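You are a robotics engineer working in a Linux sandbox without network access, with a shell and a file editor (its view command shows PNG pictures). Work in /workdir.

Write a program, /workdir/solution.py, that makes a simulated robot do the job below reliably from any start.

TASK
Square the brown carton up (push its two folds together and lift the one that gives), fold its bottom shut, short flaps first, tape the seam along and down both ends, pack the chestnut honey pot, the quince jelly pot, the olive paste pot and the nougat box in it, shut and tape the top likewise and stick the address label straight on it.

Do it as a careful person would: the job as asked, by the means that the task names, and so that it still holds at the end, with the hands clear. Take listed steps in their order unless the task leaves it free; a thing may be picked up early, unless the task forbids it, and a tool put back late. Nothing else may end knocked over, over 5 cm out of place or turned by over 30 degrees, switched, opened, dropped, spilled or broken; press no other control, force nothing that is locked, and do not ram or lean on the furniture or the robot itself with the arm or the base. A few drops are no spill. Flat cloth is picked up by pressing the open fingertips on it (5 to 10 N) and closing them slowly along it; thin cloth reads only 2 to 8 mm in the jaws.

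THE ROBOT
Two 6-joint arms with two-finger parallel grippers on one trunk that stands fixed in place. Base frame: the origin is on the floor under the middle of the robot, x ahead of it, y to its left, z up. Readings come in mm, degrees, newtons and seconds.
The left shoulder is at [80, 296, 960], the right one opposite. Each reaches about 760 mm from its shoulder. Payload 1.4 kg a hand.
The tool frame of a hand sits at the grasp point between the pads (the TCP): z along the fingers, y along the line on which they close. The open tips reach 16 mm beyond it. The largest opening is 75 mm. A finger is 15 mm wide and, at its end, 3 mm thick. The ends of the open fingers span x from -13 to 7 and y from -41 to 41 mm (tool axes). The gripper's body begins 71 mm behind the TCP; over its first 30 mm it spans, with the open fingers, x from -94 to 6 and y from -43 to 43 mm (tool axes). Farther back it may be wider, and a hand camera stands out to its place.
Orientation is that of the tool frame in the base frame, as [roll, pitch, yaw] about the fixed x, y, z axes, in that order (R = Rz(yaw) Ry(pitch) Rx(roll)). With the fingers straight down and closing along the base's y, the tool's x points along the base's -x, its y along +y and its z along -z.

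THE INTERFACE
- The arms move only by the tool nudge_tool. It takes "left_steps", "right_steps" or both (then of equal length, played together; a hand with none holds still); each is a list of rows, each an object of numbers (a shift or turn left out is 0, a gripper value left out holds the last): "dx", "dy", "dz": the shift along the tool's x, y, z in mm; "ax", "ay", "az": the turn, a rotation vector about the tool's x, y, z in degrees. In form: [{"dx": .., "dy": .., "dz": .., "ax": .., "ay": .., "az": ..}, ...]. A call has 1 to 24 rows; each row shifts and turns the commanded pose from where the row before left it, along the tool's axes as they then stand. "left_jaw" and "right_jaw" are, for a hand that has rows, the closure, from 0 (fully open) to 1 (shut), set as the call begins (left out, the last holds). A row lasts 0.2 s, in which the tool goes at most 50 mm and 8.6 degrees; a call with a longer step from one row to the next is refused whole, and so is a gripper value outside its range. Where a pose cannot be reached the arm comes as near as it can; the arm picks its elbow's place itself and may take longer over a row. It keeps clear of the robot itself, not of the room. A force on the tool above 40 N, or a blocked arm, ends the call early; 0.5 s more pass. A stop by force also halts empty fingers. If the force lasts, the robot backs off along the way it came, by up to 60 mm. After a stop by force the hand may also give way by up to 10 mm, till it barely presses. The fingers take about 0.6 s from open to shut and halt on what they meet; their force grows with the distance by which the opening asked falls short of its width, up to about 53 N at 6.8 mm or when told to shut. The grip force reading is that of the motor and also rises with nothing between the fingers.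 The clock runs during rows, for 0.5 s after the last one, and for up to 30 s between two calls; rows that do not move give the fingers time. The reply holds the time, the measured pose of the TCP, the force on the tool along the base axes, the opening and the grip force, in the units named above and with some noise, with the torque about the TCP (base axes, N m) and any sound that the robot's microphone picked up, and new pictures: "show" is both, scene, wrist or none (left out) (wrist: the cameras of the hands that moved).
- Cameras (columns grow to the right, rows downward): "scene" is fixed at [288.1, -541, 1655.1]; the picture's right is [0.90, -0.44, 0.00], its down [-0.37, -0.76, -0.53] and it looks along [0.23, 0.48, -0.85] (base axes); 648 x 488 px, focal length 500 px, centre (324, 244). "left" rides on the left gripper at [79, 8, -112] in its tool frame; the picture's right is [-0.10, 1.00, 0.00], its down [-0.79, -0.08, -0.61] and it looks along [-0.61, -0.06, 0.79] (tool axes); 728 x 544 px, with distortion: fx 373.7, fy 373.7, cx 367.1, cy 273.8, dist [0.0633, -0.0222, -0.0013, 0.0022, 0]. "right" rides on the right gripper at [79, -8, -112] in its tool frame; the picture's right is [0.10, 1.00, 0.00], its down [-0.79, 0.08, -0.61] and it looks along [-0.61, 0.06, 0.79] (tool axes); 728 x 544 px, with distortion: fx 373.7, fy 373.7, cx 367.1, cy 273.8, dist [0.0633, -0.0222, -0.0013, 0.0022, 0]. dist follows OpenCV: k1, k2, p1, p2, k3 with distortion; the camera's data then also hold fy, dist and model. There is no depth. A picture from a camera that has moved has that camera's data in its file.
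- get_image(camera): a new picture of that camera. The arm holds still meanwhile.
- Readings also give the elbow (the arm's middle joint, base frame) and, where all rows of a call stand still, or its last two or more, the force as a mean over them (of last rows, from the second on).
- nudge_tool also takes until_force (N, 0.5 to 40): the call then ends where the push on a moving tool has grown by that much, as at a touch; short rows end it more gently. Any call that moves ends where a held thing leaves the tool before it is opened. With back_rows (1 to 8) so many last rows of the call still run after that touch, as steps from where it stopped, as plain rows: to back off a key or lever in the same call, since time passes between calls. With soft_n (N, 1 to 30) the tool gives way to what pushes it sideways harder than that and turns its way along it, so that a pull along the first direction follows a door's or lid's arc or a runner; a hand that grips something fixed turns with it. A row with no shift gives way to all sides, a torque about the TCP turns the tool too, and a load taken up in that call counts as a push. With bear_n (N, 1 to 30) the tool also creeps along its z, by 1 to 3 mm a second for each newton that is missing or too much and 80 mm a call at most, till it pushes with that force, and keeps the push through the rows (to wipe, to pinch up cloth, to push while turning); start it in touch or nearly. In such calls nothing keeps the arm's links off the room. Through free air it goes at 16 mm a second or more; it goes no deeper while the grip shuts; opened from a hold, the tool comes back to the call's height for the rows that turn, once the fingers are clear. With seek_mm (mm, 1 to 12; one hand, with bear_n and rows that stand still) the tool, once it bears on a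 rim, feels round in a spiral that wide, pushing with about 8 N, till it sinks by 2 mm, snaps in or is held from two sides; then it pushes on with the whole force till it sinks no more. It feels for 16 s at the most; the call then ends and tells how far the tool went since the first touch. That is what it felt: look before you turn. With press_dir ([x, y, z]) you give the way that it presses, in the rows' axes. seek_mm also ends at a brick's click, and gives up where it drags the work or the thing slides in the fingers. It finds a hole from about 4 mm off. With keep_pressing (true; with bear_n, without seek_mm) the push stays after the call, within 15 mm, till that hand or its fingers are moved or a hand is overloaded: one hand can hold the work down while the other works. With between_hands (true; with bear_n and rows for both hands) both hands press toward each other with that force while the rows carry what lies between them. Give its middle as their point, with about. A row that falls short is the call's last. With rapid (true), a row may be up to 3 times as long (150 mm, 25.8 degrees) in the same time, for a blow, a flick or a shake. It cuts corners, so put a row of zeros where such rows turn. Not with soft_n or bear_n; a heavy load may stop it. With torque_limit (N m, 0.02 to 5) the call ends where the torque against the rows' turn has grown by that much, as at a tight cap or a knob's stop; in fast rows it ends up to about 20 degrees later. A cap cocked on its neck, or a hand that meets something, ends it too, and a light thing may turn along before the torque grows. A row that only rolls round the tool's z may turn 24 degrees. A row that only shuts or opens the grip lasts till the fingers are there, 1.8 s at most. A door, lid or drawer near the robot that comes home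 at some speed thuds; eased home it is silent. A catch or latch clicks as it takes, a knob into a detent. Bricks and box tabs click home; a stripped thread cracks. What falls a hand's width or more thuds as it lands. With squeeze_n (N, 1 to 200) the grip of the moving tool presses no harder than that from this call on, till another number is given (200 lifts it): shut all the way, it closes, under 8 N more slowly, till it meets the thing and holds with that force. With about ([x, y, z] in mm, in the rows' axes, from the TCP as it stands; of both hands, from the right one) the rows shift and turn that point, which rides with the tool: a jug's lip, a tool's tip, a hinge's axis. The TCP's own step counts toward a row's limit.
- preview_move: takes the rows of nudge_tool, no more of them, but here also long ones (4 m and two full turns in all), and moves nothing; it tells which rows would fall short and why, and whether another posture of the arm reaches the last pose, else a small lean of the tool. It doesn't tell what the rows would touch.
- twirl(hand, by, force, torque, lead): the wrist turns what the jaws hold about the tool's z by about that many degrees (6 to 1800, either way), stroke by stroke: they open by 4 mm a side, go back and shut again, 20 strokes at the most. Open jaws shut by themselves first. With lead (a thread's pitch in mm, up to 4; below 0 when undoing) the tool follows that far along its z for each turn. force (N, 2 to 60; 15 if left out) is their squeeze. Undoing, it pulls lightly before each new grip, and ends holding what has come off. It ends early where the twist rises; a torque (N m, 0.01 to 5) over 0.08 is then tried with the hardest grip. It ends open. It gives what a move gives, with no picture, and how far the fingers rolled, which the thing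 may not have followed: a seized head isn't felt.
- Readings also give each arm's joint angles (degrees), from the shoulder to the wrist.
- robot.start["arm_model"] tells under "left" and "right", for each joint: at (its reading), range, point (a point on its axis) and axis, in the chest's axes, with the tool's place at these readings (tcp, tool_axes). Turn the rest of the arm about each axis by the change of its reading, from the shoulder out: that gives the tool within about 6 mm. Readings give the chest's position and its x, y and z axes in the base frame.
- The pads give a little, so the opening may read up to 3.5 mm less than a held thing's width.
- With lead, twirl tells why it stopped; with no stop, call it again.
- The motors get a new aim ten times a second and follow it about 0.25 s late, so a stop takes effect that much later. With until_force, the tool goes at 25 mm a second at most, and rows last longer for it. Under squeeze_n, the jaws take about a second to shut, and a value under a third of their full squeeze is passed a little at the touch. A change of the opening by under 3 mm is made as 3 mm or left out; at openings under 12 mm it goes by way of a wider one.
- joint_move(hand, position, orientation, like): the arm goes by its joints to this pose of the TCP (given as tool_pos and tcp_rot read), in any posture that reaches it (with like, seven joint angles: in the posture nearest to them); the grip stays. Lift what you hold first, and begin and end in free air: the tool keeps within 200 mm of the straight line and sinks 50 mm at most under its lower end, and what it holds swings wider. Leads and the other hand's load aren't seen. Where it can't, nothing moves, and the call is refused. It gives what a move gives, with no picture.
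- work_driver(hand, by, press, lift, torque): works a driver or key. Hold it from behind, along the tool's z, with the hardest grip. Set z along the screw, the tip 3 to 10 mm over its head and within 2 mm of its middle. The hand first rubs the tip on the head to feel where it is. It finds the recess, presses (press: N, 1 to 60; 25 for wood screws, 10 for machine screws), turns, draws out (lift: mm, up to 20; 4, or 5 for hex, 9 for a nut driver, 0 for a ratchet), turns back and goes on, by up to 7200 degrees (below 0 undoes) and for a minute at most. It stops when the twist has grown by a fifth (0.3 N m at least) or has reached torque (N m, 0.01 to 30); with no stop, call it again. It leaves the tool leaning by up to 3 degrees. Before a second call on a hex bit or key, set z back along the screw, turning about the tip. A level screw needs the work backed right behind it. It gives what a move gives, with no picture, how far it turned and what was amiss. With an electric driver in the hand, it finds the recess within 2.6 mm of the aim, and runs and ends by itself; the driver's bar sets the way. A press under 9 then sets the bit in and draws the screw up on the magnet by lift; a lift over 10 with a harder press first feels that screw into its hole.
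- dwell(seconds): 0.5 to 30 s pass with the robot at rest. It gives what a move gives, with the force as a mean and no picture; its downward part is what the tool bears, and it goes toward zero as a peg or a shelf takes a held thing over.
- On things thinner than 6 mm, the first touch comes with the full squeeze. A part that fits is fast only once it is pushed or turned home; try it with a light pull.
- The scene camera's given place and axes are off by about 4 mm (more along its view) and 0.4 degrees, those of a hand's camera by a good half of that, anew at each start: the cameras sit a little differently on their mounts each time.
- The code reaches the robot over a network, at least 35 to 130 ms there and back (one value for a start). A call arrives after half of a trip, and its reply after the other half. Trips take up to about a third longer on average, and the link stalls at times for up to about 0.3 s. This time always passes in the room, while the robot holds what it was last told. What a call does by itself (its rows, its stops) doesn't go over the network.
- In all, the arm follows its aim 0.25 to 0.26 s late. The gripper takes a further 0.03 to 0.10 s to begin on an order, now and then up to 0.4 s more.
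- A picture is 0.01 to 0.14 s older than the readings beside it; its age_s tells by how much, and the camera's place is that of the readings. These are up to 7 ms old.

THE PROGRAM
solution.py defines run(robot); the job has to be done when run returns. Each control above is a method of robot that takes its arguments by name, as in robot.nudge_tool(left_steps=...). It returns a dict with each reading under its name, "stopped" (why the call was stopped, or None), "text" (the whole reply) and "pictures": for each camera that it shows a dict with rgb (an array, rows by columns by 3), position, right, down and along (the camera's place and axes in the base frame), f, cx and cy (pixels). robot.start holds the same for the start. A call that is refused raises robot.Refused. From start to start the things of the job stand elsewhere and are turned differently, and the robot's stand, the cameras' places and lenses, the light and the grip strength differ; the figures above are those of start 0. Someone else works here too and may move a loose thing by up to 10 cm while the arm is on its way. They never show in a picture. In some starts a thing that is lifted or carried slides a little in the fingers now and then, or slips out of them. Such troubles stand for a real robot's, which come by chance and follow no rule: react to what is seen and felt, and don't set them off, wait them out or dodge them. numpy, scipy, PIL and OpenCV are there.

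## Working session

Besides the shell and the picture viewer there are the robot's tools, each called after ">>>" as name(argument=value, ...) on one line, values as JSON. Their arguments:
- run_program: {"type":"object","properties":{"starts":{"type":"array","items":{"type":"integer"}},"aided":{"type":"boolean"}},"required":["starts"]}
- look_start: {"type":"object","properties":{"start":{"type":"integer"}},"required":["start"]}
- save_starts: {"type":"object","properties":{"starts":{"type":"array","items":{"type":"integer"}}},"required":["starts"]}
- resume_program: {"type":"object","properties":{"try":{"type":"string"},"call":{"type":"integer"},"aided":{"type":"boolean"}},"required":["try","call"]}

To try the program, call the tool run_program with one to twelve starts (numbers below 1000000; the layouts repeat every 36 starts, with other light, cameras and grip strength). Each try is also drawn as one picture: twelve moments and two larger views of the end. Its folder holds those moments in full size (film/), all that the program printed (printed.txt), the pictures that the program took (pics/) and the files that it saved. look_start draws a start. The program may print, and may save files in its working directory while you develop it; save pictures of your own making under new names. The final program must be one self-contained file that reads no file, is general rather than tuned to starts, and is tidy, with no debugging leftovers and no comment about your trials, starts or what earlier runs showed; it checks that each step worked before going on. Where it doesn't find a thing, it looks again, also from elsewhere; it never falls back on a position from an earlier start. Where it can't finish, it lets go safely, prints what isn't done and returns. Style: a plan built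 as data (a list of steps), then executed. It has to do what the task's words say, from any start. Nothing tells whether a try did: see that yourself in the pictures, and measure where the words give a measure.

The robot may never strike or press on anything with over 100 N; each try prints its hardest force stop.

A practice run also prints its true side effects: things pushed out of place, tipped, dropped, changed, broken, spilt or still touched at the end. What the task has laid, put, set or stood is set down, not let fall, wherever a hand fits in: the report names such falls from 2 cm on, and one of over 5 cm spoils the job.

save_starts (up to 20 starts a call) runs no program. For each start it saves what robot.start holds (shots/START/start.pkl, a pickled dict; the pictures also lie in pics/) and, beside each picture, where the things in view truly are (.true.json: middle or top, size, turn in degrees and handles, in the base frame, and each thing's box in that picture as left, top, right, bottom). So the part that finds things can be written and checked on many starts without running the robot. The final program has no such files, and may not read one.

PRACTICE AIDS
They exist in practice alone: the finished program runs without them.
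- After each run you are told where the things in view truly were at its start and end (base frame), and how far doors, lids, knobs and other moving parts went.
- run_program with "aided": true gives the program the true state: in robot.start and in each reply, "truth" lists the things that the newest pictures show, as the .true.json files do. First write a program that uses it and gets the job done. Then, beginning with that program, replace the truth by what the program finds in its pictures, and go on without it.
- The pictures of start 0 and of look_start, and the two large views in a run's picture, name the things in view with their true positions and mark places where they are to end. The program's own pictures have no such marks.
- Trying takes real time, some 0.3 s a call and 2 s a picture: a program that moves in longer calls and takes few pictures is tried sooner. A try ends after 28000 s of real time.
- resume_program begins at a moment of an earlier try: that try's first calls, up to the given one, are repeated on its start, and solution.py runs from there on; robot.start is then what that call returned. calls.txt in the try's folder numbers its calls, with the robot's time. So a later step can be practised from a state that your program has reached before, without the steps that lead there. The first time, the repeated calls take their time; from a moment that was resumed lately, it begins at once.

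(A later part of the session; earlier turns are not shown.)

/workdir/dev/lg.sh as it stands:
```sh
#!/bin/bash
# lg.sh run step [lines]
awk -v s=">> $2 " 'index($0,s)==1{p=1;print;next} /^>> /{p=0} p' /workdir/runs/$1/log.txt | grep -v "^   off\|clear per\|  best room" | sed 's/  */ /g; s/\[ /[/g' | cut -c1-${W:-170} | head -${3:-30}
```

>>> run_program(starts=[39,49,46,66,53,37,56,60], aided=true)

```text
start 39: the program ran to its end; ended at 549 s after 300 calls; force stops 0; side effects: none; picture: runs/088_start39/film.png
truly, at the start (base frame, mm): brown carton middle [395.0, -130.0, 722.0], turned -90.0 degrees; chestnut honey pot middle [265.0, 113.0, 753.0], turned 59.0 degrees; brown carton inside top [350.0, -130.0, 803.0], turned -90.0 degrees; quince jelly pot middle [318.0, 222.0, 753.0], turned 138.0 degrees; olive paste pot middle [236.0, 199.0, 753.0], turned -99.0 degrees; nougat box middle [408.0, 201.0, 755.0], turned 21.0 degrees; address label middle [510.0, 90.0, 795.0], turned -90.0 degrees; brown carton left bottom flap middle [308.0, -100.0, 728.0], turned to 0.0 degrees (shut 90.0, open 0.0); brown carton front bottom flap middle [304.0, -130.0, 722.0], turned to 0.0 degrees (shut 90.0, open 0.0); brown carton left wall middle [395.0, -100.0, 728.0], turned to 2.0 degrees (shut 90.0, open 0.0); brown carton left top flap middle [482.0, -100.0, 728.0], turned to 0.0 degrees (shut 90.0, open 0.0); label feeder middle [536.0, 90.0, 757.0], turned -90.0 degrees; brown carton back bottom flap middle [304.0, -290.0, 731.0], turned to 0.0 degrees (shut 90.0, open 0.0); brown carton front top flap middle [486.0, -130.0, 722.0], turned to 0.0 degrees (shut 90.0, open 0.0); brown carton back wall middle [395.0, -290.0, 731.0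], turned to 178.0 degrees (shut 90.0, open 0.0); brown carton right bottom flap middle [307.0, -320.0, 725.0], turned to -0.0 degrees (shut 90.0, open 0.0)
truly, at the end (base frame, mm): brown carton middle [502.0, -93.0, 851.0], turned -175.0 degrees; chestnut honey pot middle [265.0, 113.0, 753.0], turned 59.0 degrees; brown carton inside top [510.0, -174.0, 896.0], turned -175.0 degrees; quince jelly pot middle [318.0, 222.0, 753.0], turned 138.0 degrees; olive paste pot middle [236.0, 199.0, 753.0], turned -99.0 degrees; nougat box middle [408.0, 201.0, 755.0], turned 21.0 degrees; address label middle [510.0, 90.0, 795.0], turned -90.0 degrees; brown carton back bottom flap middle [402.0, -233.0, 941.0], turned to -18.0 degrees (shut 90.0, open 0.0); brown carton right bottom flap middle [352.0, -175.0, 936.0], turned to 21.4 degrees (shut 90.0, open 0.0); brown carton back wall middle [401.0, -221.0, 851.0], turned to 134.6 degrees (shut 90.0, open 0.0); brown carton right wall middle [341.0, -166.0, 851.0], turned to 45.4 degrees (shut 90.0, open 0.0); brown carton back top flap middle [401.0, -221.0, 760.0], turned to 0.1 degrees (shut 90.0, open 0.0); red tape gun middle [419.0, -516.0, 749.0], turned 10.0 degrees; brown carton right top flap middle [341.0, -166.0, 764.0], turned to 0.0 degrees (shut 90.0, open 0.0); brown carton front bottom flap middle [502.0, -91.0, 943.0], turned to -3.6 degrees (shut 90.0, open 0.0); brown carton left bottom flap middle [559.0, -145.0, 939.0], turned to 7.5 degrees (shut 90.0, open 0.0)
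truly, parts that move: brown carton left bottom flap turns from 90 (shut) to 0 (open) degrees: 0 at the start, -0.4 to 51.3 on the way, 7.5 at the end; brown carton front bottom flap turns from 90 (shut) to 0 (open) degrees: 0 at the start, -12.8 to 1.9 on the way, -3.6 at the end; brown carton left wall turns from 90 (shut) to 0 (open) degrees: 2 at the start, 2 to 131.3 on the way, 45.4 at the end; brown carton left top flap turns from 90 (shut) to 0 (open) degrees: 0 at the start, 0 to 0 on the way, 0 at the end; brown carton back bottom flap turns from 90 (shut) to 0 (open) degrees: 0 at the start, -61.5 to 0 on the way, -18 at the end; brown carton front top flap turns from 90 (shut) to 0 (open) degrees: 0 at the start, 0 to 1.2 on the way, 0.4 at the end; brown carton back wall turns from 90 (shut) to 0 (open) degrees: 178 at the start, 48.7 to 178 on the way, 134.6 at the end; brown carton right bottom flap turns from 90 (shut) to 0 (open) degrees: -0 at the start, -7.9 to 51.4 on the way, 21.4 at the end
7 fold the short bottom flaps down: Trouble('the carton is not to be seen as it should be') @attempt 985s cpu51

start 49: the program ran to its end; ended at 1611 s after 890 calls; force stops 1, the hardest at 42 N; side effects: none; picture: runs/088_start49/film.png
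truly, at the start (base frame, mm): brown carton middle [399.0, -224.0, 722.0], turned -101.0 degrees; chestnut honey pot middle [366.0, -6.0, 753.0], turned -16.0 degrees; brown carton inside top [356.0, -215.0, 803.0], turned -101.0 degrees; quince jelly pot middle [385.0, 82.0, 753.0], turned 166.0 degrees; olive paste pot middle [391.0, 177.0, 753.0], turned -12.0 degrees; nougat box middle [553.0, 198.0, 755.0], turned -94.0 degrees; address label middle [573.0, 63.0, 795.0], turned -117.0 degrees; brown carton left bottom flap middle [319.0, -178.0, 728.0], turned to 0.0 degrees (shut 90.0, open 0.0); brown carton front bottom flap middle [310.0, -206.0, 722.0], turned to 0.0 degrees (shut 90.0, open 0.0); brown carton left wall middle [405.0, -194.0, 728.0], turned to 2.0 degrees (shut 90.0, open 0.0); brown carton back bottom flap middle [279.0, -363.0, 731.0], turned to 0.0 degrees (shut 90.0, open 0.0); brown carton left top flap middle [491.0, -211.0, 728.0], turned to 0.0 degrees (shut 90.0, open 0.0); brown carton back wall middle [369.0, -381.0, 731.0], turned to 178.0 degrees (shut 90.0, open 0.0); brown carton front top flap middle [489.0, -242.0, 722.0], turned to 0.0 degrees (shut 90.0, open 0.0); brown carton right bottom flap middle [277.0, -393.0, 725.0], turned to -0.0 degrees (shut 90.0, open 0.0); brown carton right wall middle [363.0, -411.0, 725.0], turned to 2.0 degrees (shut 90.0, open 0.0)
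truly, at the end (base frame, mm): brown carton middle [339.0, -175.0, 772.0], turned 121.0 degrees; address label middle [573.0, 63.0, 795.0], turned -117.0 degrees; brown carton front top flap middle [374.0, -154.0, 823.0], turned to 90.2 degrees (shut 90.0, open 0.0); brown carton left top flap middle [446.0, -194.0, 819.0], turned to 90.0 degrees (shut 90.0, open 0.0); brown carton left wall middle [467.0, -229.0, 772.0], turned to 89.9 degrees (shut 90.0, open 0.0); brown carton back top flap middle [444.0, -112.0, 823.0], turned to 90.3 degrees (shut 90.0, open 0.0); red tape gun middle [391.0, -662.0, 766.0], turned 46.0 degrees
truly, parts that move: brown carton left bottom flap turns from 90 (shut) to 0 (open) degrees: 0 at the start, -0.2 to 100.4 on the way, 89.7 at the end; brown carton front bottom flap turns from 90 (shut) to 0 (open) degrees: 0 at the start, -2.7 to 90.3 on the way, 90.1 at the end; brown carton left wall turns from 90 (shut) to 0 (open) degrees: 2 at the start, 2 to 132.7 on the way, 89.9 at the end; brown carton back bottom flap turns from 90 (shut) to 0 (open) degrees: 0 at the start, -63 to 90.3 on the way, 90 at the end; brown carton left top flap turns from 90 (shut) to 0 (open) degrees: 0 at the start, -27 to 98.2 on the way, 90 at the end; brown carton back wall turns from 90 (shut) to 0 (open) degrees: 178 at the start, 47.3 to 178 on the way, 90.1 at the end; brown carton front top flap turns from 90 (shut) to 0 (open) degrees: 0 at the start, -3.9 to 90.3 on the way, 90.2 at the end; brown carton right bottom flap turns from 90 (shut) to 0 (open) degrees: -0 at the start, -16.7 to 106.7 on the way, 89.7 at the end
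21 tape its top: Trouble('the tape gun is not to be seen') @attempt 3413s cpu106

start 46: the program ran to its end; ended at 1744 s after 951 calls; force stops 0; side effects: none; picture: runs/088_start46/film.png
truly, at the start (base frame, mm): brown carton middle [374.0, -22.0, 722.0], turned -91.0 degrees; chestnut honey pot middle [293.0, 144.0, 753.0], turned 111.0 degrees; brown carton inside top [329.0, -22.0, 803.0], turned -91.0 degrees; quince jelly pot middle [207.0, 88.0, 753.0], turned -74.0 degrees; olive paste pot middle [396.0, 371.0, 753.0], turned -18.0 degrees; nougat box middle [235.0, 240.0, 755.0], turned -56.0 degrees; address label middle [481.0, 178.0, 795.0], turned -78.0 degrees; brown carton left bottom flap middle [287.0, 9.0, 728.0], turned to 0.0 degrees (shut 90.0, open 0.0); brown carton front bottom flap middle [283.0, -21.0, 722.0], turned to 0.0 degrees (shut 90.0, open 0.0); brown carton left wall middle [375.0, 8.0, 728.0], turned to 2.0 degrees (shut 90.0, open 0.0); brown carton back bottom flap middle [280.0, -181.0, 731.0], turned to 0.0 degrees (shut 90.0, open 0.0); brown carton back wall middle [371.0, -182.0, 731.0], turned to 178.0 degrees (shut 90.0, open 0.0); brown carton left top flap middle [462.0, 6.0, 728.0], turned to 0.0 degrees (shut 90.0, open 0.0); brown carton front top flap middle [465.0, -24.0, 722.0], turned to 0.0 degrees (shut 90.0, open 0.0); brown carton back top flap middle [462.0, -184.0, 731.0], turned to 0.0 degrees (shut 90.0, open 0.0); label feeder middle [506.0, 184.0, 757.0], turned -78.0 degrees
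truly, at the end (base frame, mm): brown carton middle [329.0, -167.0, 772.0], turned 121.0 degrees; address label middle [430.0, -104.0, 826.0], turned -148.0 degrees; red tape gun middle [389.0, -420.0, 749.0], turned 4.0 degrees; brown carton front top flap middle [364.0, -146.0, 823.0], turned to 90.2 degrees (shut 90.0, open 0.0); brown carton left top flap middle [436.0, -186.0, 819.0], turned to 90.0 degrees (shut 90.0, open 0.0); brown carton left wall middle [456.0, -221.0, 772.0], turned to 89.9 degrees (shut 90.0, open 0.0); brown carton back top flap middle [435.0, -104.0, 823.0], turned to 90.3 degrees (shut 90.0, open 0.0); brown carton front bottom flap middle [364.0, -146.0, 722.0], turned to 90.0 degrees (shut 90.0, open 0.0); label feeder middle [506.0, 184.0, 757.0], turned -78.0 degrees; brown carton back wall middle [470.0, -83.0, 772.0], turned to 90.1 degrees (shut 90.0, open 0.0)
truly, parts that move: brown carton left bottom flap turns from 90 (shut) to 0 (open) degrees: 0 at the start, -1 to 100.5 on the way, 89.7 at the end; brown carton front bottom flap turns from 90 (shut) to 0 (open) degrees: 0 at the start, -1.9 to 90.3 on the way, 90 at the end; brown carton left wall turns from 90 (shut) to 0 (open) degrees: 2 at the start, 2 to 131.3 on the way, 89.9 at the end; brown carton back bottom flap turns from 90 (shut) to 0 (open) degrees: 0 at the start, -50.3 to 90.3 on the way, 90 at the end; brown carton back wall turns from 90 (shut) to 0 (open) degrees: 178 at the start, 48.7 to 178 on the way, 90.1 at the end; brown carton left top flap turns from 90 (shut) to 0 (open) degrees: 0 at the start, -27.8 to 97.6 on the way, 90 at the end; brown carton front top flap turns from 90 (shut) to 0 (open) degrees: 0 at the start, -0.4 to 90.3 on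 the way, 90.2 at the end; brown carton back top flap turns from 90 (shut) to 0 (open) degrees: 0 at the start, -3.9 to 90.3 on the way, 90.3 at the end
done 3806s cpu125

start 66: the program ran to its end; ended at 670 s after 372 calls; force stops 0; side effects: none; picture: runs/088_start66/film.png
truly, at the start (base frame, mm): brown carton middle [485.0, -49.0, 722.0], turned -76.0 degrees; chestnut honey pot middle [413.0, 235.0, 753.0], turned -85.0 degrees; brown carton inside top [442.0, -59.0, 803.0], turned -76.0 degrees; quince jelly pot middle [517.0, 216.0, 753.0], turned -144.0 degrees; olive paste pot middle [507.0, 300.0, 753.0], turned 178.0 degrees; nougat box middle [525.0, 130.0, 755.0], turned -158.0 degrees; address label middle [719.0, 159.0, 795.0], turned -113.0 degrees; brown carton left bottom flap middle [393.0, -40.0, 728.0], turned to 0.0 degrees (shut 90.0, open 0.0); brown carton front bottom flap middle [396.0, -71.0, 722.0], turned to 0.0 degrees (shut 90.0, open 0.0); brown carton left wall middle [478.0, -19.0, 728.0], turned to 2.0 degrees (shut 90.0, open 0.0); brown carton back bottom flap middle [434.0, -226.0, 731.0], turned to 0.0 degrees (shut 90.0, open 0.0); brown carton left top flap middle [563.0, 1.0, 728.0], turned to 0.0 degrees (shut 90.0, open 0.0); brown carton back wall middle [523.0, -204.0, 731.0], turned to 178.0 degrees (shut 90.0, open 0.0); brown carton front top flap middle [574.0, -27.0, 722.0], turned to 0.0 degrees (shut 90.0, open 0.0); brown carton back top flap middle [612.0, -182.0, 731.0], turned to 0.0 degrees (shut 90.0, open 0.0)
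truly, at the end (base frame, mm): brown carton middle [417.0, 245.0, 866.0], turned 158.0 degrees; chestnut honey pot middle [413.0, 236.0, 753.0], turned -87.0 degrees; brown carton inside top [380.0, 161.0, 880.0], turned 158.0 degrees; olive paste pot middle [508.0, 303.0, 753.0], turned 178.0 degrees; nougat box middle [423.0, 398.0, 755.0], turned -160.0 degrees; address label middle [719.0, 159.0, 795.0], turned -113.0 degrees; brown carton front bottom flap middle [387.0, 225.0, 950.0], turned to -1.1 degrees (shut 90.0, open 0.0); brown carton right bottom flap middle [302.0, 184.0, 877.0], turned to 68.0 degrees (shut 90.0, open 0.0); brown carton right wall middle [289.0, 213.0, 812.0], turned to 86.7 degrees (shut 90.0, open 0.0); brown carton right top flap middle [316.0, 235.0, 731.0], turned to -3.7 degrees (shut 90.0, open 0.0); brown carton front top flap middle [447.0, 266.0, 782.0], turned to -0.3 degrees (shut 90.0, open 0.0); brown carton left bottom flap middle [438.0, 131.0, 918.0], turned to 60.6 degrees (shut 90.0, open 0.0); brown carton back bottom flap middle [331.0, 70.0, 889.0], turned to -15.6 degrees (shut 90.0, open 0.0); brown carton back wall middle [364.0, 101.0, 810.0], turned to 93.3 degrees (shut 90.0, open 0.0); brown carton left wall middle [491.0, 132.0, 864.0], turned to 86.7 degrees (shut 90.0, open 0.0); brown carton back top flap middle [372.0, 78.0, 744.0], turned to -79.3 degrees (shut 90.0, open 0.0)
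truly, parts that move: brown carton left bottom flap turns from 90 (shut) to 0 (open) degrees: 0 at the start, -0.5 to 102.9 on the way, 60.6 at the end; brown carton front bottom flap turns from 90 (shut) to 0 (open) degrees: 0 at the start, -4.2 to 14.6 on the way, -1.1 at the end; brown carton left wall turns from 90 (shut) to 0 (open) degrees: 2 at the start, 2 to 132.5 on the way, 86.7 at the end; brown carton back bottom flap turns from 90 (shut) to 0 (open) degrees: 0 at the start, -34.3 to 0 on the way, -15.6 at the end; brown carton left top flap turns from 90 (shut) to 0 (open) degrees: 0 at the start, -6.8 to 15.5 on the way, 3.5 at the end; brown carton back wall turns from 90 (shut) to 0 (open) degrees: 178 at the start, 47.5 to 178 on the way, 93.3 at the end; brown carton front top flap turns from 90 (shut) to 0 (open) degrees: 0 at the start, -0.3 to 8 on the way, -0.3 at the end; brown carton back top flap turns from 90 (shut) to 0 (open) degrees: 0 at the start, -135.2 to 8.8 on the way, -79.3 at the end
7 fold the short bottom flaps down: Trouble('the carton is not to be seen as it should be') @attempt 1205s cpu65

start 53: the program ran to its end; ended at 1956 s after 1103 calls; force stops 0; side effects: none; picture: runs/088_start53/film.png
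truly, at the start (base frame, mm): brown carton middle [471.0, -125.0, 722.0], turned -85.0 degrees; chestnut honey pot middle [264.0, 69.0, 753.0], turned 90.0 degrees; brown carton inside top [427.0, -129.0, 803.0], turned -85.0 degrees; quince jelly pot middle [351.0, 48.0, 753.0], turned 109.0 degrees; olive paste pot middle [434.0, 50.0, 753.0], turned 91.0 degrees; nougat box middle [321.0, 197.0, 755.0], turned -134.0 degrees; address label middle [557.0, 117.0, 795.0], turned -120.0 degrees; brown carton left bottom flap middle [382.0, -103.0, 728.0], turned to 0.0 degrees (shut 90.0, open 0.0); brown carton front bottom flap middle [380.0, -134.0, 722.0], turned to 0.0 degrees (shut 90.0, open 0.0); brown carton left wall middle [469.0, -95.0, 728.0], turned to 2.0 degrees (shut 90.0, open 0.0); brown carton back bottom flap middle [395.0, -293.0, 731.0], turned to 0.0 degrees (shut 90.0, open 0.0); label feeder middle [579.0, 104.0, 757.0], turned -120.0 degrees; brown carton right bottom flap middle [402.0, -322.0, 725.0], turned to -0.0 degrees (shut 90.0, open 0.0); brown carton left top flap middle [556.0, -87.0, 728.0], turned to 0.0 degrees (shut 90.0, open 0.0); brown carton back wall middle [486.0, -284.0, 731.0], turned to 178.0 degrees (shut 90.0, open 0.0); brown carton front top flap middle [562.0, -117.0, 722.0], turned to 0.0 degrees (shut 90.0, open 0.0)
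truly, at the end (base frame, mm): brown carton middle [354.0, -167.0, 772.0], turned 122.0 degrees; address label middle [447.0, -108.0, 826.0], turned -152.0 degrees; red tape gun middle [410.0, -492.0, 749.0], turned 24.0 degrees; brown carton front top flap middle [389.0, -146.0, 823.0], turned to 90.2 degrees (shut 90.0, open 0.0); brown carton left top flap middle [461.0, -185.0, 819.0], turned to 90.0 degrees (shut 90.0, open 0.0); brown carton left wall middle [482.0, -219.0, 772.0], turned to 89.8 degrees (shut 90.0, open 0.0); brown carton back top flap middle [459.0, -102.0, 823.0], turned to 90.3 degrees (shut 90.0, open 0.0); brown carton front bottom flap middle [389.0, -146.0, 722.0], turned to 90.0 degrees (shut 90.0, open 0.0)
truly, parts that move: brown carton left bottom flap turns from 90 (shut) to 0 (open) degrees: 0 at the start, -5.8 to 101.3 on the way, 89.7 at the end; brown carton front bottom flap turns from 90 (shut) to 0 (open) degrees: 0 at the start, -5.1 to 90.3 on the way, 90 at the end; brown carton left wall turns from 90 (shut) to 0 (open) degrees: 2 at the start, 2 to 132.2 on the way, 89.8 at the end; brown carton back bottom flap turns from 90 (shut) to 0 (open) degrees: 0 at the start, -38.8 to 90.3 on the way, 90 at the end; brown carton right bottom flap turns from 90 (shut) to 0 (open) degrees: -0 at the start, -1.1 to 106.3 on the way, 89.7 at the end; brown carton left top flap turns from 90 (shut) to 0 (open) degrees: 0 at the start, -28.1 to 97.6 on the way, 90 at the end; brown carton back wall turns from 90 (shut) to 0 (open) degrees: 178 at the start, 47.8 to 178 on the way, 90.2 at the end; brown carton front top flap turns from 90 (shut) to 0 (open) degrees: 0 at the start, -0.5 to 90.3 on the way, 90.2 at the end
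done 4228s cpu122

start 37: the program ran to its end; ended at 331 s after 201 calls; force stops 1, the hardest at 40 N; side effects: none; picture: runs/088_start37/film.png
truly, at the start (base frame, mm): brown carton middle [495.0, -92.0, 722.0], turned -100.0 degrees; chestnut honey pot middle [374.0, 275.0, 753.0], turned -92.0 degrees; brown carton inside top [452.0, -84.0, 803.0], turned -100.0 degrees; quince jelly pot middle [401.0, 184.0, 753.0], turned 172.0 degrees; olive paste pot middle [483.0, 114.0, 753.0], turned -63.0 degrees; nougat box middle [586.0, 194.0, 755.0], turned 18.0 degrees; address label middle [631.0, 66.0, 795.0], turned -86.0 degrees; brown carton front bottom flap middle [405.0, -77.0, 722.0], turned to 0.0 degrees (shut 90.0, open 0.0); brown carton left bottom flap middle [414.0, -48.0, 728.0], turned to 0.0 degrees (shut 90.0, open 0.0); brown carton back bottom flap middle [379.0, -234.0, 731.0], turned to 0.0 degrees (shut 90.0, open 0.0); brown carton right bottom flap middle [378.0, -265.0, 725.0], turned to -0.0 degrees (shut 90.0, open 0.0); brown carton left wall middle [500.0, -62.0, 728.0], turned to 2.0 degrees (shut 90.0, open 0.0); brown carton back wall middle [469.0, -249.0, 731.0], turned to 178.0 degrees (shut 90.0, open 0.0); brown carton right wall middle [464.0, -279.0, 725.0], turned to 2.0 degrees (shut 90.0, open 0.0); brown carton left top flap middle [587.0, -77.0, 728.0], turned to 0.0 degrees (shut 90.0, open 0.0); brown carton front top flap middle [586.0, -107.0, 722.0], turned to 0.0 degrees (shut 90.0, open 0.0)
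truly, at the end (base frame, mm): brown carton middle [433.0, -70.0, 722.0], turned -88.0 degrees; chestnut honey pot middle [374.0, 275.0, 753.0], turned -92.0 degrees; quince jelly pot middle [401.0, 184.0, 753.0], turned 172.0 degrees; olive paste pot middle [423.0, 345.0, 753.0], turned -99.0 degrees; nougat box middle [586.0, 194.0, 755.0], turned 18.0 degrees; address label middle [631.0, 66.0, 795.0], turned -86.0 degrees; brown carton back bottom flap middle [350.0, -233.0, 744.0], turned to -18.3 degrees (shut 90.0, open 0.0); brown carton right bottom flap middle [353.0, -263.0, 725.0], turned to 0.0 degrees (shut 90.0, open 0.0); brown carton right wall middle [440.0, -260.0, 725.0], turned to 2.0 degrees (shut 90.0, open 0.0); red tape gun middle [475.0, -471.0, 749.0], turned 1.0 degrees; brown carton back wall middle [439.0, -229.0, 731.0], turned to 178.0 degrees (shut 90.0, open 0.0); brown carton right top flap middle [527.0, -256.0, 725.0], turned to 1.1 degrees (shut 90.0, open 0.0); brown carton back top flap middle [530.0, -226.0, 732.0], turned to -1.0 degrees (shut 90.0, open 0.0); brown carton front bottom flap middle [342.0, -73.0, 722.0], turned to 0.1 degrees (shut 90.0, open 0.0)
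truly, parts that move: brown carton front bottom flap turns from 90 (shut) to 0 (open) degrees: 0 at the start, 0 to 0.1 on the way, 0.1 at the end; brown carton left bottom flap turns from 90 (shut) to 0 (open) degrees: 0 at the start, 0 to 0.1 on the way, 0.1 at the end; brown carton back bottom flap turns from 90 (shut) to 0 (open) degrees: 0 at the start, -39 to 0 on the way, -18.3 at the end; brown carton right bottom flap turns from 90 (shut) to 0 (open) degrees: -0 at the start, -0 to -0 on the way, 0 at the end; brown carton left wall turns from 90 (shut) to 0 (open) degrees: 2 at the start, 2 to 2 on the way, 2 at the end; brown carton back wall turns from 90 (shut) to 0 (open) degrees: 178 at the start, 178 to 178 on the way, 178 at the end; brown carton right wall turns from 90 (shut) to 0 (open) degrees: 2 at the start, 2 to 2 on the way, 2 at the end; brown carton left top flap turns from 90 (shut) to 0 (open) degrees: 0 at the start, -0.8 to 0 on the way, -0.8 at the end
3 square the carton up: Trouble('an arm has fallen short') @attempt 479s cpu25

start 56: the program ran to its end; ended at 1761 s after 970 calls; force stops 0; side effects: none; picture: runs/088_start56/film.png
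truly, at the start (base frame, mm): brown carton middle [495.0, -130.0, 722.0], turned -90.0 degrees; chestnut honey pot middle [418.0, 154.0, 753.0], turned -20.0 degrees; brown carton inside top [450.0, -130.0, 803.0], turned -90.0 degrees; quince jelly pot middle [498.0, 28.0, 753.0], turned 177.0 degrees; olive paste pot middle [523.0, 241.0, 753.0], turned 106.0 degrees; nougat box middle [395.0, 62.0, 755.0], turned 154.0 degrees; address label middle [610.0, 90.0, 795.0], turned -90.0 degrees; brown carton left bottom flap middle [408.0, -100.0, 728.0], turned to 0.0 degrees (shut 90.0, open 0.0); brown carton front bottom flap middle [404.0, -130.0, 722.0], turned to 0.0 degrees (shut 90.0, open 0.0); brown carton left wall middle [495.0, -100.0, 728.0], turned to 2.0 degrees (shut 90.0, open 0.0); brown carton back bottom flap middle [404.0, -290.0, 731.0], turned to 0.0 degrees (shut 90.0, open 0.0); brown carton right bottom flap middle [407.0, -320.0, 725.0], turned to -0.0 degrees (shut 90.0, open 0.0); brown carton back wall middle [495.0, -290.0, 731.0], turned to 178.0 degrees (shut 90.0, open 0.0); brown carton left top flap middle [582.0, -100.0, 728.0], turned to 0.0 degrees (shut 90.0, open 0.0); brown carton right wall middle [495.0, -320.0, 725.0], turned to 2.0 degrees (shut 90.0, open 0.0); brown carton front top flap middle [586.0, -130.0, 722.0], turned to 0.0 degrees (shut 90.0, open 0.0)
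truly, at the end (base frame, mm): brown carton middle [345.0, -163.0, 772.0], turned 121.0 degrees; address label middle [383.0, -139.0, 826.0], turned -157.0 degrees; brown carton front top flap middle [380.0, -142.0, 823.0], turned to 90.2 degrees (shut 90.0, open 0.0); brown carton left top flap middle [452.0, -182.0, 819.0], turned to 89.9 degrees (shut 90.0, open 0.0); brown carton left wall middle [473.0, -217.0, 772.0], turned to 89.9 degrees (shut 90.0, open 0.0); brown carton back top flap middle [451.0, -100.0, 823.0], turned to 90.2 degrees (shut 90.0, open 0.0); brown carton front bottom flap middle [380.0, -142.0, 722.0], turned to 90.0 degrees (shut 90.0, open 0.0); red tape gun middle [515.0, -518.0, 749.0], turned 9.0 degrees
truly, parts that move: brown carton left bottom flap turns from 90 (shut) to 0 (open) degrees: 0 at the start, -0.2 to 105.4 on the way, 89.7 at the end; brown carton front bottom flap turns from 90 (shut) to 0 (open) degrees: 0 at the start, -2.8 to 90.3 on the way, 90 at the end; brown carton left wall turns from 90 (shut) to 0 (open) degrees: 2 at the start, 2 to 130.7 on the way, 89.9 at the end; brown carton back bottom flap turns from 90 (shut) to 0 (open) degrees: 0 at the start, -57.1 to 90.3 on the way, 90 at the end; brown carton right bottom flap turns from 90 (shut) to 0 (open) degrees: -0 at the start, -15.3 to 117.6 on the way, 89.7 at the end; brown carton back wall turns from 90 (shut) to 0 (open) degrees: 178 at the start, 49.3 to 178 on the way, 90.1 at the end; brown carton left top flap turns from 90 (shut) to 0 (open) degrees: 0 at the start, -28.1 to 98.5 on the way, 89.9 at the end; brown carton right wall turns from 90 (shut) to 0 (open) degrees: 2 at the start, 2 to 130.7 on the way, 89.9 at the end
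done 3775s cpu105

start 60: the program ran to its end; ended at 1327 s after 752 calls; force stops 1, the hardest at 43 N; side effects: none; picture: runs/088_start60/film.png
truly, at the start (base frame, mm): brown carton middle [301.0, -122.0, 722.0], turned -98.0 degrees; chestnut honey pot middle [230.0, 46.0, 753.0], turned -109.0 degrees; brown carton inside top [257.0, -116.0, 803.0], turned -98.0 degrees; quince jelly pot middle [258.0, 206.0, 753.0], turned 69.0 degrees; olive paste pot middle [371.0, 58.0, 753.0], turned 168.0 degrees; nougat box middle [344.0, 169.0, 755.0], turned -174.0 degrees; address label middle [483.0, 36.0, 795.0], turned -103.0 degrees; brown carton left wall middle [305.0, -92.0, 728.0], turned to 2.0 degrees (shut 90.0, open 0.0); brown carton left top flap middle [392.0, -105.0, 728.0], turned to 0.0 degrees (shut 90.0, open 0.0); brown carton front top flap middle [392.0, -135.0, 722.0], turned to 0.0 degrees (shut 90.0, open 0.0); brown carton left bottom flap middle [219.0, -80.0, 728.0], turned to 0.0 degrees (shut 90.0, open 0.0); brown carton front bottom flap middle [211.0, -110.0, 722.0], turned to 0.0 degrees (shut 90.0, open 0.0); brown carton back wall middle [279.0, -281.0, 731.0], turned to 178.0 degrees (shut 90.0, open 0.0); brown carton back top flap middle [369.0, -293.0, 731.0], turned to 0.0 degrees (shut 90.0, open 0.0); brown carton back bottom flap middle [189.0, -268.0, 731.0], turned to 0.0 degrees (shut 90.0, open 0.0); brown carton right wall middle [275.0, -311.0, 725.0], turned to 2.0 degrees (shut 90.0, open 0.0)
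truly, at the end (base frame, mm): brown carton middle [291.0, -145.0, 772.0], turned 119.0 degrees; nougat box middle [421.0, 221.0, 755.0], turned 166.0 degrees; address label middle [483.0, 36.0, 795.0], turned -103.0 degrees; brown carton front top flap middle [292.0, -145.0, 864.0], turned to 1.0 degrees (shut 90.0, open 0.0); brown carton left top flap middle [424.0, -213.0, 857.0], turned to -21.9 degrees (shut 90.0, open 0.0); brown carton left wall middle [416.0, -200.0, 772.0], turned to 87.8 degrees (shut 90.0, open 0.0); red tape gun middle [414.0, -579.0, 749.0], turned 22.0 degrees; brown carton left bottom flap middle [395.0, -165.0, 725.0], turned to 89.7 degrees (shut 90.0, open 0.0); brown carton back top flap middle [432.0, -60.0, 864.0], turned to -0.8 degrees (shut 90.0, open 0.0); brown carton right top flap middle [299.0, 8.0, 857.0], turned to -21.9 degrees (shut 90.0, open 0.0); small sauce bottle middle [340.0, 729.0, 800.0], turned -90.0 degrees; small sauce bottle middle [440.0, 729.0, 800.0], turned -90.0 degrees; brown carton back wall middle [431.0, -60.0, 772.0], turned to 92.2 degrees (shut 90.0, open 0.0)
truly, parts that move: brown carton left wall turns from 90 (shut) to 0 (open) degrees: 2 at the start, 2 to 129.9 on the way, 87.8 at the end; brown carton left top flap turns from 90 (shut) to 0 (open) degrees: 0 at the start, -28.4 to 0 on the way, -21.9 at the end; brown carton front top flap turns from 90 (shut) to 0 (open) degrees: 0 at the start, -0.1 to 8.1 on the way, 1 at the end; brown carton left bottom flap turns from 90 (shut) to 0 (open) degrees: 0 at the start, -0.5 to 99.1 on the way, 89.7 at the end; brown carton front bottom flap turns from 90 (shut) to 0 (open) degrees: 0 at the start, -8.9 to 90.3 on the way, 90 at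 the end; brown carton back wall turns from 90 (shut) to 0 (open) degrees: 178 at the start, 50.1 to 178 on the way, 92.2 at the end; brown carton back top flap turns from 90 (shut) to 0 (open) degrees: 0 at the start, -3.7 to 3.3 on the way, -0.8 at the end; brown carton back bottom flap turns from 90 (shut) to 0 (open) degrees: 0 at the start, -62.8 to 90.3 on the way, 90 at the end
15 pack the nougat box: Trouble('the left hand has no room at [420. 224. 846.]') @attempt 2577s cpu100
```

```bash
cd /workdir; for s in 39 66; do echo "=== $s"; dev/lg.sh 088_start$s 5 12 | tail -4; dev/lg.sh 088_start$s 6 12; dev/lg.sh 088_start$s 7 30; done
```

```text
=== 39
 [past] #167 bB-17 fB-0 lB0 rB-1 C[461,-79,854] y98 t91 lw131 bT0 fT0 rT0
 #174 v2 fit [423.1 -129.1 -144.1] o86 B[-1 2 -16 -2] T[-1 2 2 0] q0.94/135
 [end] #175 bB-17 fB-0 lB0 rB-1 C[493,-84,851] y126 t90 lw85 bT0 lT0 rT0
== 5 call 175 t320.4
>> 6 lean a short bottom flap in 549s
right [14.3 9.2 20.2] [318.1 -54.2 959.5] [20.1 9.2 -97.5] [-7.2 53. -84.5]
 grasp [-0.4 -0.2 0.1 -0.2 -0.1 -0.3] 2.9
 bent [0.4 -0.5 0.4 -0. 0.1 0. ] [-3.4 0.1 0.6]
 #190 v2 fit [436.7 -113.8 -139.6] o83 B[0 1 -17 30] T[-1 1 2 0] q0.98/128
 [end] #191 bB-17 fB-0 lB0 rB27 C[502,-69,851] y130 t90 lw82 bT2 rT0
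== 6 call 191 t350.4
>> 7 fold the short bottom flaps down 611s
right [17.9 9.2 19.2] [487.3 -199.6 959.5] [28.9 16.9 -94.2] [53.3 -22.3 -81.6]
 grasp [-1.1 -0.5 -2.1 -0.3 0.4 0. ] 2.9
 bent [-1.7 -0.3 -0.2 -0.4 0.3 0.1] [1.2 3.8 3.6]
 #205 v2 fit [415.6 -132.6 -145.3] o87 B[0 30 -16 29] T[0 1 1 0] q0.95/92
 [locked] #206 bB-17 fB-0 lB31 rB27 C[486,-88,851] y125 t90 lw87 bT0 lT0
right [33.6 20.2 2.1] [393.8 -211.1 980.2] [31.6 61. -72.7] [28.1 17.4 -94.4]
left [29.7 17.1 1.5] [371.1 -27.9 952.1] [33.5 -25. -90.9] [12.8 -57.3 -80.9]
 #211 left hand out of reach, approached as far as the arm can: row 3 (row 3: the arm would meet the other arm; short by 7.0 mm and 2.0 degrees)
RETRY an arm has fallen short
 #214 right hand out of reach, approached as far as the arm can: row 2 (row 2: the arm would meet the other arm; short by 16.0 mm and 0.0 degrees)
 #228 v5 fit [403.6 -256.2 -168.4] o84 B[1 23 -17 28] T[0 0 1 -1] q0.96/319
left [41.5 18.5 1.7] [375.7 -122.9 861.5] [24.3 -65.9 -71.2] [50.9 -48.4 -71.2]
right [21.8 17.5 3.8] [420.1 -372.4 861.9] [33.9 58. -74.1] [4.8 67. -74.1]
 #255 v5 fit [424.9 -126.3 -142.2] o84 B[1 23 -17 28] T[0 0 1 -1] q0.42/165
RETRY the carton is not to be seen as it should be
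 #264 v3 fit [428.6 -142.9 -146.4] o72 B[-3 22 -17 28] T[2 1 0 0] q0.94/206
left [43.9 15.5 0.6] [347.4 -12.3 861.5] [28.1 -64. -71.6] [44.9 -53.5 -71.6]
right [25.1 16.7 3.2] [474.5 -233. 859.8] [26.9 75.8 -59.4] [4.6 80.3 -59.4]
 #291 v5 fit [438.8 -135.8 -130.1] o72 B[-3 22 -17 28] T[2 1 0 0] q0.10/25
RETRY the carton is not to be seen as it should be
7 fold the short bottom flaps down: Trouble('the carton is not to be seen as it should be') @attempt
 [fail] #299 bB-18 fB-4 lB8 rB21 C[502,-93,851] y-175 t90 bT0 rT0
=== 66
 [past] #185 bB-10 lB0 rB1 C[504,-49,853] y97 t91 lw132 bT-1 fT1 rT-0
 #192 v2 fit [457.5 -122.8 -144.6] o87 B[0 0 -9 1] T[1 -1 -1 0] q0.99/71
 [end] #193 bB-10 fB0 lB-0 rB1 C[518,-71,851] y127 t90 lw86 bT-0 lT-1
== 5 call 193 t355.0
>> 6 lean a short bottom flap in 578s
right [15.1 9.2 20.2] [345.3 -57.2 959.5] [18.5 13.6 -97.3] [-6.4 53.4 -84.3]
 grasp [-0.7 -0.1 -0.7 0.3 0.3 -0.3] 2.8
 bent [0.2 -0.3 -0.2 -0.1 0.1 0.4] [6.8 -0.2 1.7]
 #208 v2 fit [467.8 -111.3 -137.4] o81 B[0 0 -10 30] T[2 -1 1 0] q0.98/119
 [end] #209 bB-11 fB0 lB-0 rB27 C[526,-52,851] y133 t90 lw80 bT1 rT-0
== 6 call 209 t385.5
>> 7 fold the short bottom flaps down 635s
right [14.9 9.2 19.2] [505.9 -202.9 959.5] [28. 18.4 -94.2] [53.4 -22.2 -81.6]
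 grasp [0.1 -0.2 -1.2 -0. 0.4 -0.1] 2.8
 bent [-0.3 -1.6 0.2 -0.5 -0. -0.1] [0. 0.5 2.8]
 #223 v2 fit [448. -127.4 -142.5] o84 B[-2 31 -10 30] T[2 -2 0 0] q0.95/94
 [locked] #224 bB-11 fB-2 lB30 rB27 C[511,-72,852] y128 t90 lw84 bT1 lT-1
right [24.4 15.3 2. ] [430.6 -195.3 981.4] [23.5 54.1 -80.8] [23.2 14.2 -96.2]
left [23.3 16.1 0.8] [416.6 -11. 951.5] [41.6 -23.2 -87.9] [42.7 -45.6 -78.1]
 #246 v5 fit [433. -119.8 -144.8] o85 B[-3 28 -14 101] T[-1 -11 2 1] q0.64/263
 [shortL] #247 bB-13 fB-1 lB21 rB112 C[496,-66,863] y124 t91 bT1 fT4 rT1
right [36.5 14.5 4.8] [425.9 -186. 980.9] [32.5 59.3 -73.6] [44.6 25.9 -85.7]
 [shorts] #259 bB-13 fB-1 lB101 rB75 C[481,-39,852] y123 t90 lw89 bT0 rT1
left [13.7 6. 30.5] [449. 3.6 963.8] [54.4 -79.2 -27.7] [70.5 -67.9 -20.6]
 grasp [0.8 -0.5 0.6 0.1 0. -0.1] 2.8
 bent [-4. 1. -37. 5.8 2.4 -0.9] [-3.2 8.2 10.9]
 #279 v3 fit [389.7 -90.8 -135.5] o88 B[1 85 -12 66] T[0 -2 0 1] q0.84/222
RETRY the long flap does not stay over the short ones
 #287 v3 fit [391.4 -88.7 -135.3] o88 B[1 86 -13 68] T[1 -2 0 1] q0.96/213
left [22. 16.1 1.8] [303.8 4.3 861.9] [30. -60.1 -74.1] [18.3 -64.7 -74.1]
right [17.5 21.5 4.9] [475.5 -182.2 861.6] [-11.3 68.1 -72.3] [1.6 69. -72.3]
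 #308 v2 fit [448.6 -117.6 -147.4] o88 B[-1 87 -12 68] T[1 -2 0 0] q0.94/143
 [locked] #309 bB-13 fB-1 lB61 rB67 C[516,-67,851] y123 t90 bT0 fT0 rT1
right [30.8 19.3 1.8] [430. -199.5 982.7] [29.1 59.2 -75.2] [24.1 14. -96. ]
left [30.1 18. 0.3] [345.9 -44.9 951.9] [43.1 -23.2 -87.2] [26.6 -40.4 -87.5]
 #327 v4 fit [440.9 -113.6 -146. ] o87 B[-3 70 -15 107] T[-3 -6 3 -5] q0.75/189
 [shortL] #328 bB-13 fB-1 lB61 rB114 C[507,-62,859] y123 t92 lw87 bT1 rT1
right [14.6 11.4 13. ] [404.2 -158.6 956. ] [4.5 39.1 -91.9] [16.2 9.7 -98.2]
 [shorts] #337 bB-30 fB-1 lB61 rB68 C[421,131,871] y172 t116 lw87 bT-109 fT1 rT0
left [15. 7.3 25.2] [459.2 10.2 964.6] [52.2 -79.7 -30.6] [70.3 -67.4 -22.7]
 grasp [-3.7 8.6 -24.7 4.5 5.1 1.6] 0.0
```

```bash
cd /workdir && grep -H "^RETRY\|STOP\|heard: [^s]" runs/088_*/log.txt | sed 's/runs.088_start//; s/.log.txt//' | cut -c1-150
```

```text
37:RETRY an arm has fallen short
37:  STOP#155 stopped in row 4 (right hand): the force on the tool passed its limit at 40 N (the readings are from after the
37:RETRY stopped in row 4 (right hand): the force on the tool passed its limit at 40 N (the readings are from after the stop); the commanded pose is n
37:RETRY an arm has fallen short
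39:RETRY an arm has fallen short
39:RETRY the carton is not to be seen as it should be
39:RETRY the carton is not to be seen as it should be
46:RETRY the right hand has no room at [ 319. -266.  851.]
46:RETRY the right hand has no room at [ 300. -122.  863.]
46:RETRY the carton is not to be seen as it should be
46:RETRY an arm has fallen short
49:  STOP#720 stopped in row 23 (left hand): the force on the tool passed its limit at 42 N (the readings are from after the
49:RETRY stopped in row 23 (left hand): the force on the tool passed its limit at 42 N (the readings are from after the stop); the commanded pose is n
49:RETRY an arm has fallen short
49:RETRY the tape gun is not to be seen
49:RETRY the tape gun is not to be seen
53:RETRY an arm has fallen short
53:RETRY the tape does not run along the seam and down both ends
53:RETRY the olive paste pot does not stay where it is seen
56:RETRY the flap is not in the fingers
60:RETRY the left hand has no room at [ 258. -211.  782.]
60:  STOP#214 stopped in row 9 (right hand): the held thing left the tool; the commanded pose is now the measured one
60:RETRY an arm has fallen short
60:  STOP#517 stopped in row 3 (right hand): the force on the tool passed its limit at 43 N (the readings are from after the
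60:RETRY stopped in row 3 (right hand): the force on the tool passed its limit at 43 N (the readings are from after the stop); the commanded pose is n
60:RETRY an arm has fallen short
60:RETRY the left hand has no room at [422. 196. 846.]
60:RETRY the left hand has no room at [406. 274. 846.]
60:RETRY the left hand has no room at [420. 224. 846.]
66:RETRY the long flap does not stay over the short ones
66:RETRY the flap is not in the fingers
66:RETRY the carton is not to be seen as it should be
```

```bash
cd /workdir && grep -H "out of reach\|^>> " runs/088_*/log.txt | grep -B1 "out of reach" | grep -v "^--" | sed 's/runs.088_start//; s/.log.txt//; s/out of reach, approached as far as the arm can//' | cut -c1-190; cat src/a_geom.py | sed -n '/^# -.*arm/,$p' | head -150
```

```text
37:>> 3 square the carton up 207s
37:  #86 right hand : row 1 (row 1: the arm would meet the other arm; short by 8.0 mm and 2.0 degrees)
37:  #193 right hand : row 2 (row 2: the arm would meet the other arm; short by 5.0 mm and 0.0 degrees)
39:>> 7 fold the short bottom flaps down 611s
39:  #211 left hand : row 3 (row 3: the arm would meet the other arm; short by 7.0 mm and 2.0 degrees)
39:  #214 right hand : row 2 (row 2: the arm would meet the other arm; short by 16.0 mm and 0.0 degrees)
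46:>> 20 fold the long top flaps over them 2848s
46:  #746 left hand : row 17 (row 17: the arm would meet the robot's body; short by 5.0 mm and 1.0 degrees)
49:>> 21 tape its top 2756s
49:  #837 right hand : row 2 (row 2: the arm would meet the robot's body; short by 4.0 mm and 0.0 degrees)
53:>> 5 push it on till it stays square 579s
53:  #215 left hand : row 21 (row 21: the arm would meet the other arm; short by 16.0 mm and 2.0 degrees)
60:>> 5 push it on till it stays square 691s
60:  #257 left hand : row 23 (row 23: the arm would meet the other arm; short by 21.0 mm and 0.0 degrees)
60:>> 12 pack the chestnut honey pot 2169s
60:  #605 left hand : row 1 (row 1: the arm would meet the robot's body; short by 7.0 mm and 0.0 degrees)
# ---------------------------------------------------------------- the arms

LIMITS = np.array([[-148, 173], [-88, 118], [2, 175], [-88, 88], [2, 178], [-118, 118]], float)
UPPER_ARM, FOREARM, WRIST_DROP = 264.0, vec(245, 0, 60), 74.0
WRIST_TO_TOOL = vec(44, 0, 166.4)
TIP, TIP_HALF = vec(0, 0, 14), vec(7.5, 1.5, 2)
GIVE, STICK = 3.28 / vec(150, 150, 150, 18, 10, 10), vec(0.1, 0.25, 0.2, 1.1, 0.6, 0.55)
TRUNK = [block((-80, 160), (-432, 432), (818, 873)), block((-90, 0), (-45, 45), (0, 1700))]


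def shoulder_axis(hand):
    return vec(60, -300 * SIDE[hand], 960)


def chain(hand, q):
    """Tool frame, and the places along the arm from the shoulder to the wrist's motor."""
    q, side = np.asarray(q, float), SIDE[hand]
    base = spin(2, side * q[..., 0])
    shoulder = shoulder_axis(hand) + base @ (20 * X)
    elbow = shoulder + base @ spin(1, q[..., 1]) @ (UPPER_ARM * Z)
    forearm = base @ spin(1, q[..., 1] + q[..., 2] - 90)
    knee, joint = elbow + forearm @ (FOREARM * Z), elbow + forearm @ FOREARM
    wrist = base @ spin(1, q[..., 1] + q[..., 2] + q[..., 3] - 180)
    middle = joint - wrist @ (WRIST_DROP * Z)
    tool = wrist @ spin(0, side * (90 - q[..., 4])) @ DOWN @ spin(2, side * q[..., 5])
    motor = middle + wrist @ (58 * X)
    return pose(middle + tool @ WRIST_TO_TOOL, tool), (shoulder, elbow, knee, joint, middle, motor)


def forward(hand, q):
    return chain(hand, q)[0]


def solve(hand, frame):
    """Joint angles for tool frame(s), and the least room in degrees that a joint has left."""
    side, tool = SIDE[hand], frame[..., :3, :3]
    middle = frame[..., :3, 3] - tool @ WRIST_TO_TOOL - shoulder_axis(hand)
    heading = atan2(middle[..., 1], middle[..., 0])
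    local = spin(2, -heading) @ tool
    lean = -np.degrees(np.arcsin(np.clip(local[..., 1, 2], -1, 1)))
    pitch = wrap(atan2(local[..., 0, 2], local[..., 2, 2]) - 135) + 135
    rest = DOWN @ spin(0, lean) @ spin(1, 180 - pitch) @ local
    ahead = norm(middle[..., :2]) - 20 - WRIST_DROP * sin(pitch)
    up = middle[..., 2] - WRIST_DROP * cos(pitch)
    span, fore = np.hypot(ahead, up), norm(FOREARM)
    bend = (span ** 2 - UPPER_ARM ** 2 - fore ** 2) / (2 * UPPER_ARM * fore)
    elbow = np.degrees(np.arccos(np.clip(bend, -1, 1)))
    upper = atan2(ahead, up) - atan2(fore * sin(elbow), UPPER_ARM + fore * cos(elbow))
    elbow = elbow + atan2(FOREARM[2], FOREARM[0])
    q = np.stack([side * heading, upper, elbow, pitch - upper - elbow, 90 + side * lean,
                  side * atan2(rest[..., 1, 0], rest[..., 0, 0])], -1)
    room = np.minimum(q - LIMITS[:, 0], LIMITS[:, 1] - q).min(-1)
    return q, np.minimum(room, (0.975 - bend) * 200)


def sag(q):
    """How far play and give let the links hang below what the motors read."""
    forearm, wrist = q[..., 1] + q[..., 2] - 90, q[..., 1:4].sum(-1) - 180
    fourth = -sin(wrist) * (1.03 + 0.6 * sin(q[..., 4]))
    third = fourth + 5.04 * cos(forearm) + 1.5 * sin(forearm)
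    torques = np.stack([0 * third, third + 8.29 * sin(q[..., 1]), third, fourth, 0.6 * cos(wrist) * cos(q[..., 4]),
                        0 * third], -1)
    return torques * vec(0, .04, .04, .15, .42, 0) + np.tanh(torques / vec(1, 1, 1, .3, .3, 1)) * vec(0, .27, .1, .18, .15, 0)


def rates(hand, q, point):
    """How a point that rides on the tool shifts, and how the tool turns, for a degree of each joint."""
    frames = forward(hand, q + 1e-3 * np.eye(7, 6)) @ pose(point)
    return np.transpose([change_between(frames[6], frame) for frame in frames[:6]]) / 1e-3


def by_tip(point, rotation, tip=TIP):
    """The tool frame that has the fingertips, or another of its points, at this place."""
    return pose(point - (rotation @ np.asarray(tip, float)[..., None])[..., 0], rotation)


def touching(point, normal, rotation, width=0.0):
    """The tool frame whose fingertips just touch a face at this point; the normal points out of the face."""
    stand_off = np.abs((normal[..., None, :] @ rotation)[..., 0, :]) @ (TIP_HALF + width / 2 * Y)
    return by_tip(point + normal * stand_off[..., None], rotation)


def finger_balls(width):
    """Balls (x, y, z, radius) in the tool frame that cover the fingers."""
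    shape = [(4, 1, 12, 4.5), (-4, 1, 12, 4.5), (-2, 2, 0, 8), (-7, 4, -15, 9), (-9, 7, -33, 12), (-27, 5, -33, 9),
             (-10, 12, -55, 14), (-35, 12, -54, 14), (-60, 12, -58, 12), (-81, 12, -63, 11)]
    return np.array([(x, s * (y + width / 2), z, r) for x, y, z, r in shape for s in (-1, 1)])


def body_balls(hand):
    y = -8 * SIDE[hand]
    return np.array([(x, side, -83, 13) for x in (-82, -57, -31, -6) for side in (-32, 0, 32)]
                    + [(-44, 0, z, 30) for z in (-112, -138, -166)] + [(-80, 0, -105, 16), (88, y, -121, 17)]
                    + [(x, y, -126, 8) for x in (0, 18, 36, 54, 70)])


def arm_balls(hand, q, on_tool):
    """Middles (..., n, 3) and radii of balls over the arm's links and over what rides on the tool."""
    tool, (shoulder, elbow, knee, joint, middle, motor) = chain(hand, q)
    links = ([shoulder + (elbow - shoulder) * k for k in (0.5, 0.75, 1)]
             + [knee + (joint - knee) * k for k in (0.15, 0.4, 0.6, 0.8, 1)] + [(joint + middle) / 2, motor])
    riding = on_tool[:, :3] @ np.swapaxes(tool[..., :3, :3], -1, -2) + tool[..., None, :3, 3]
    radii = np.r_[[38, 38, 48, 44, 36, 36, 36, 40, 34, 33], on_tool[:, 3]]
    return np.concatenate([np.stack(links, -2), riding], -2), radii
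```

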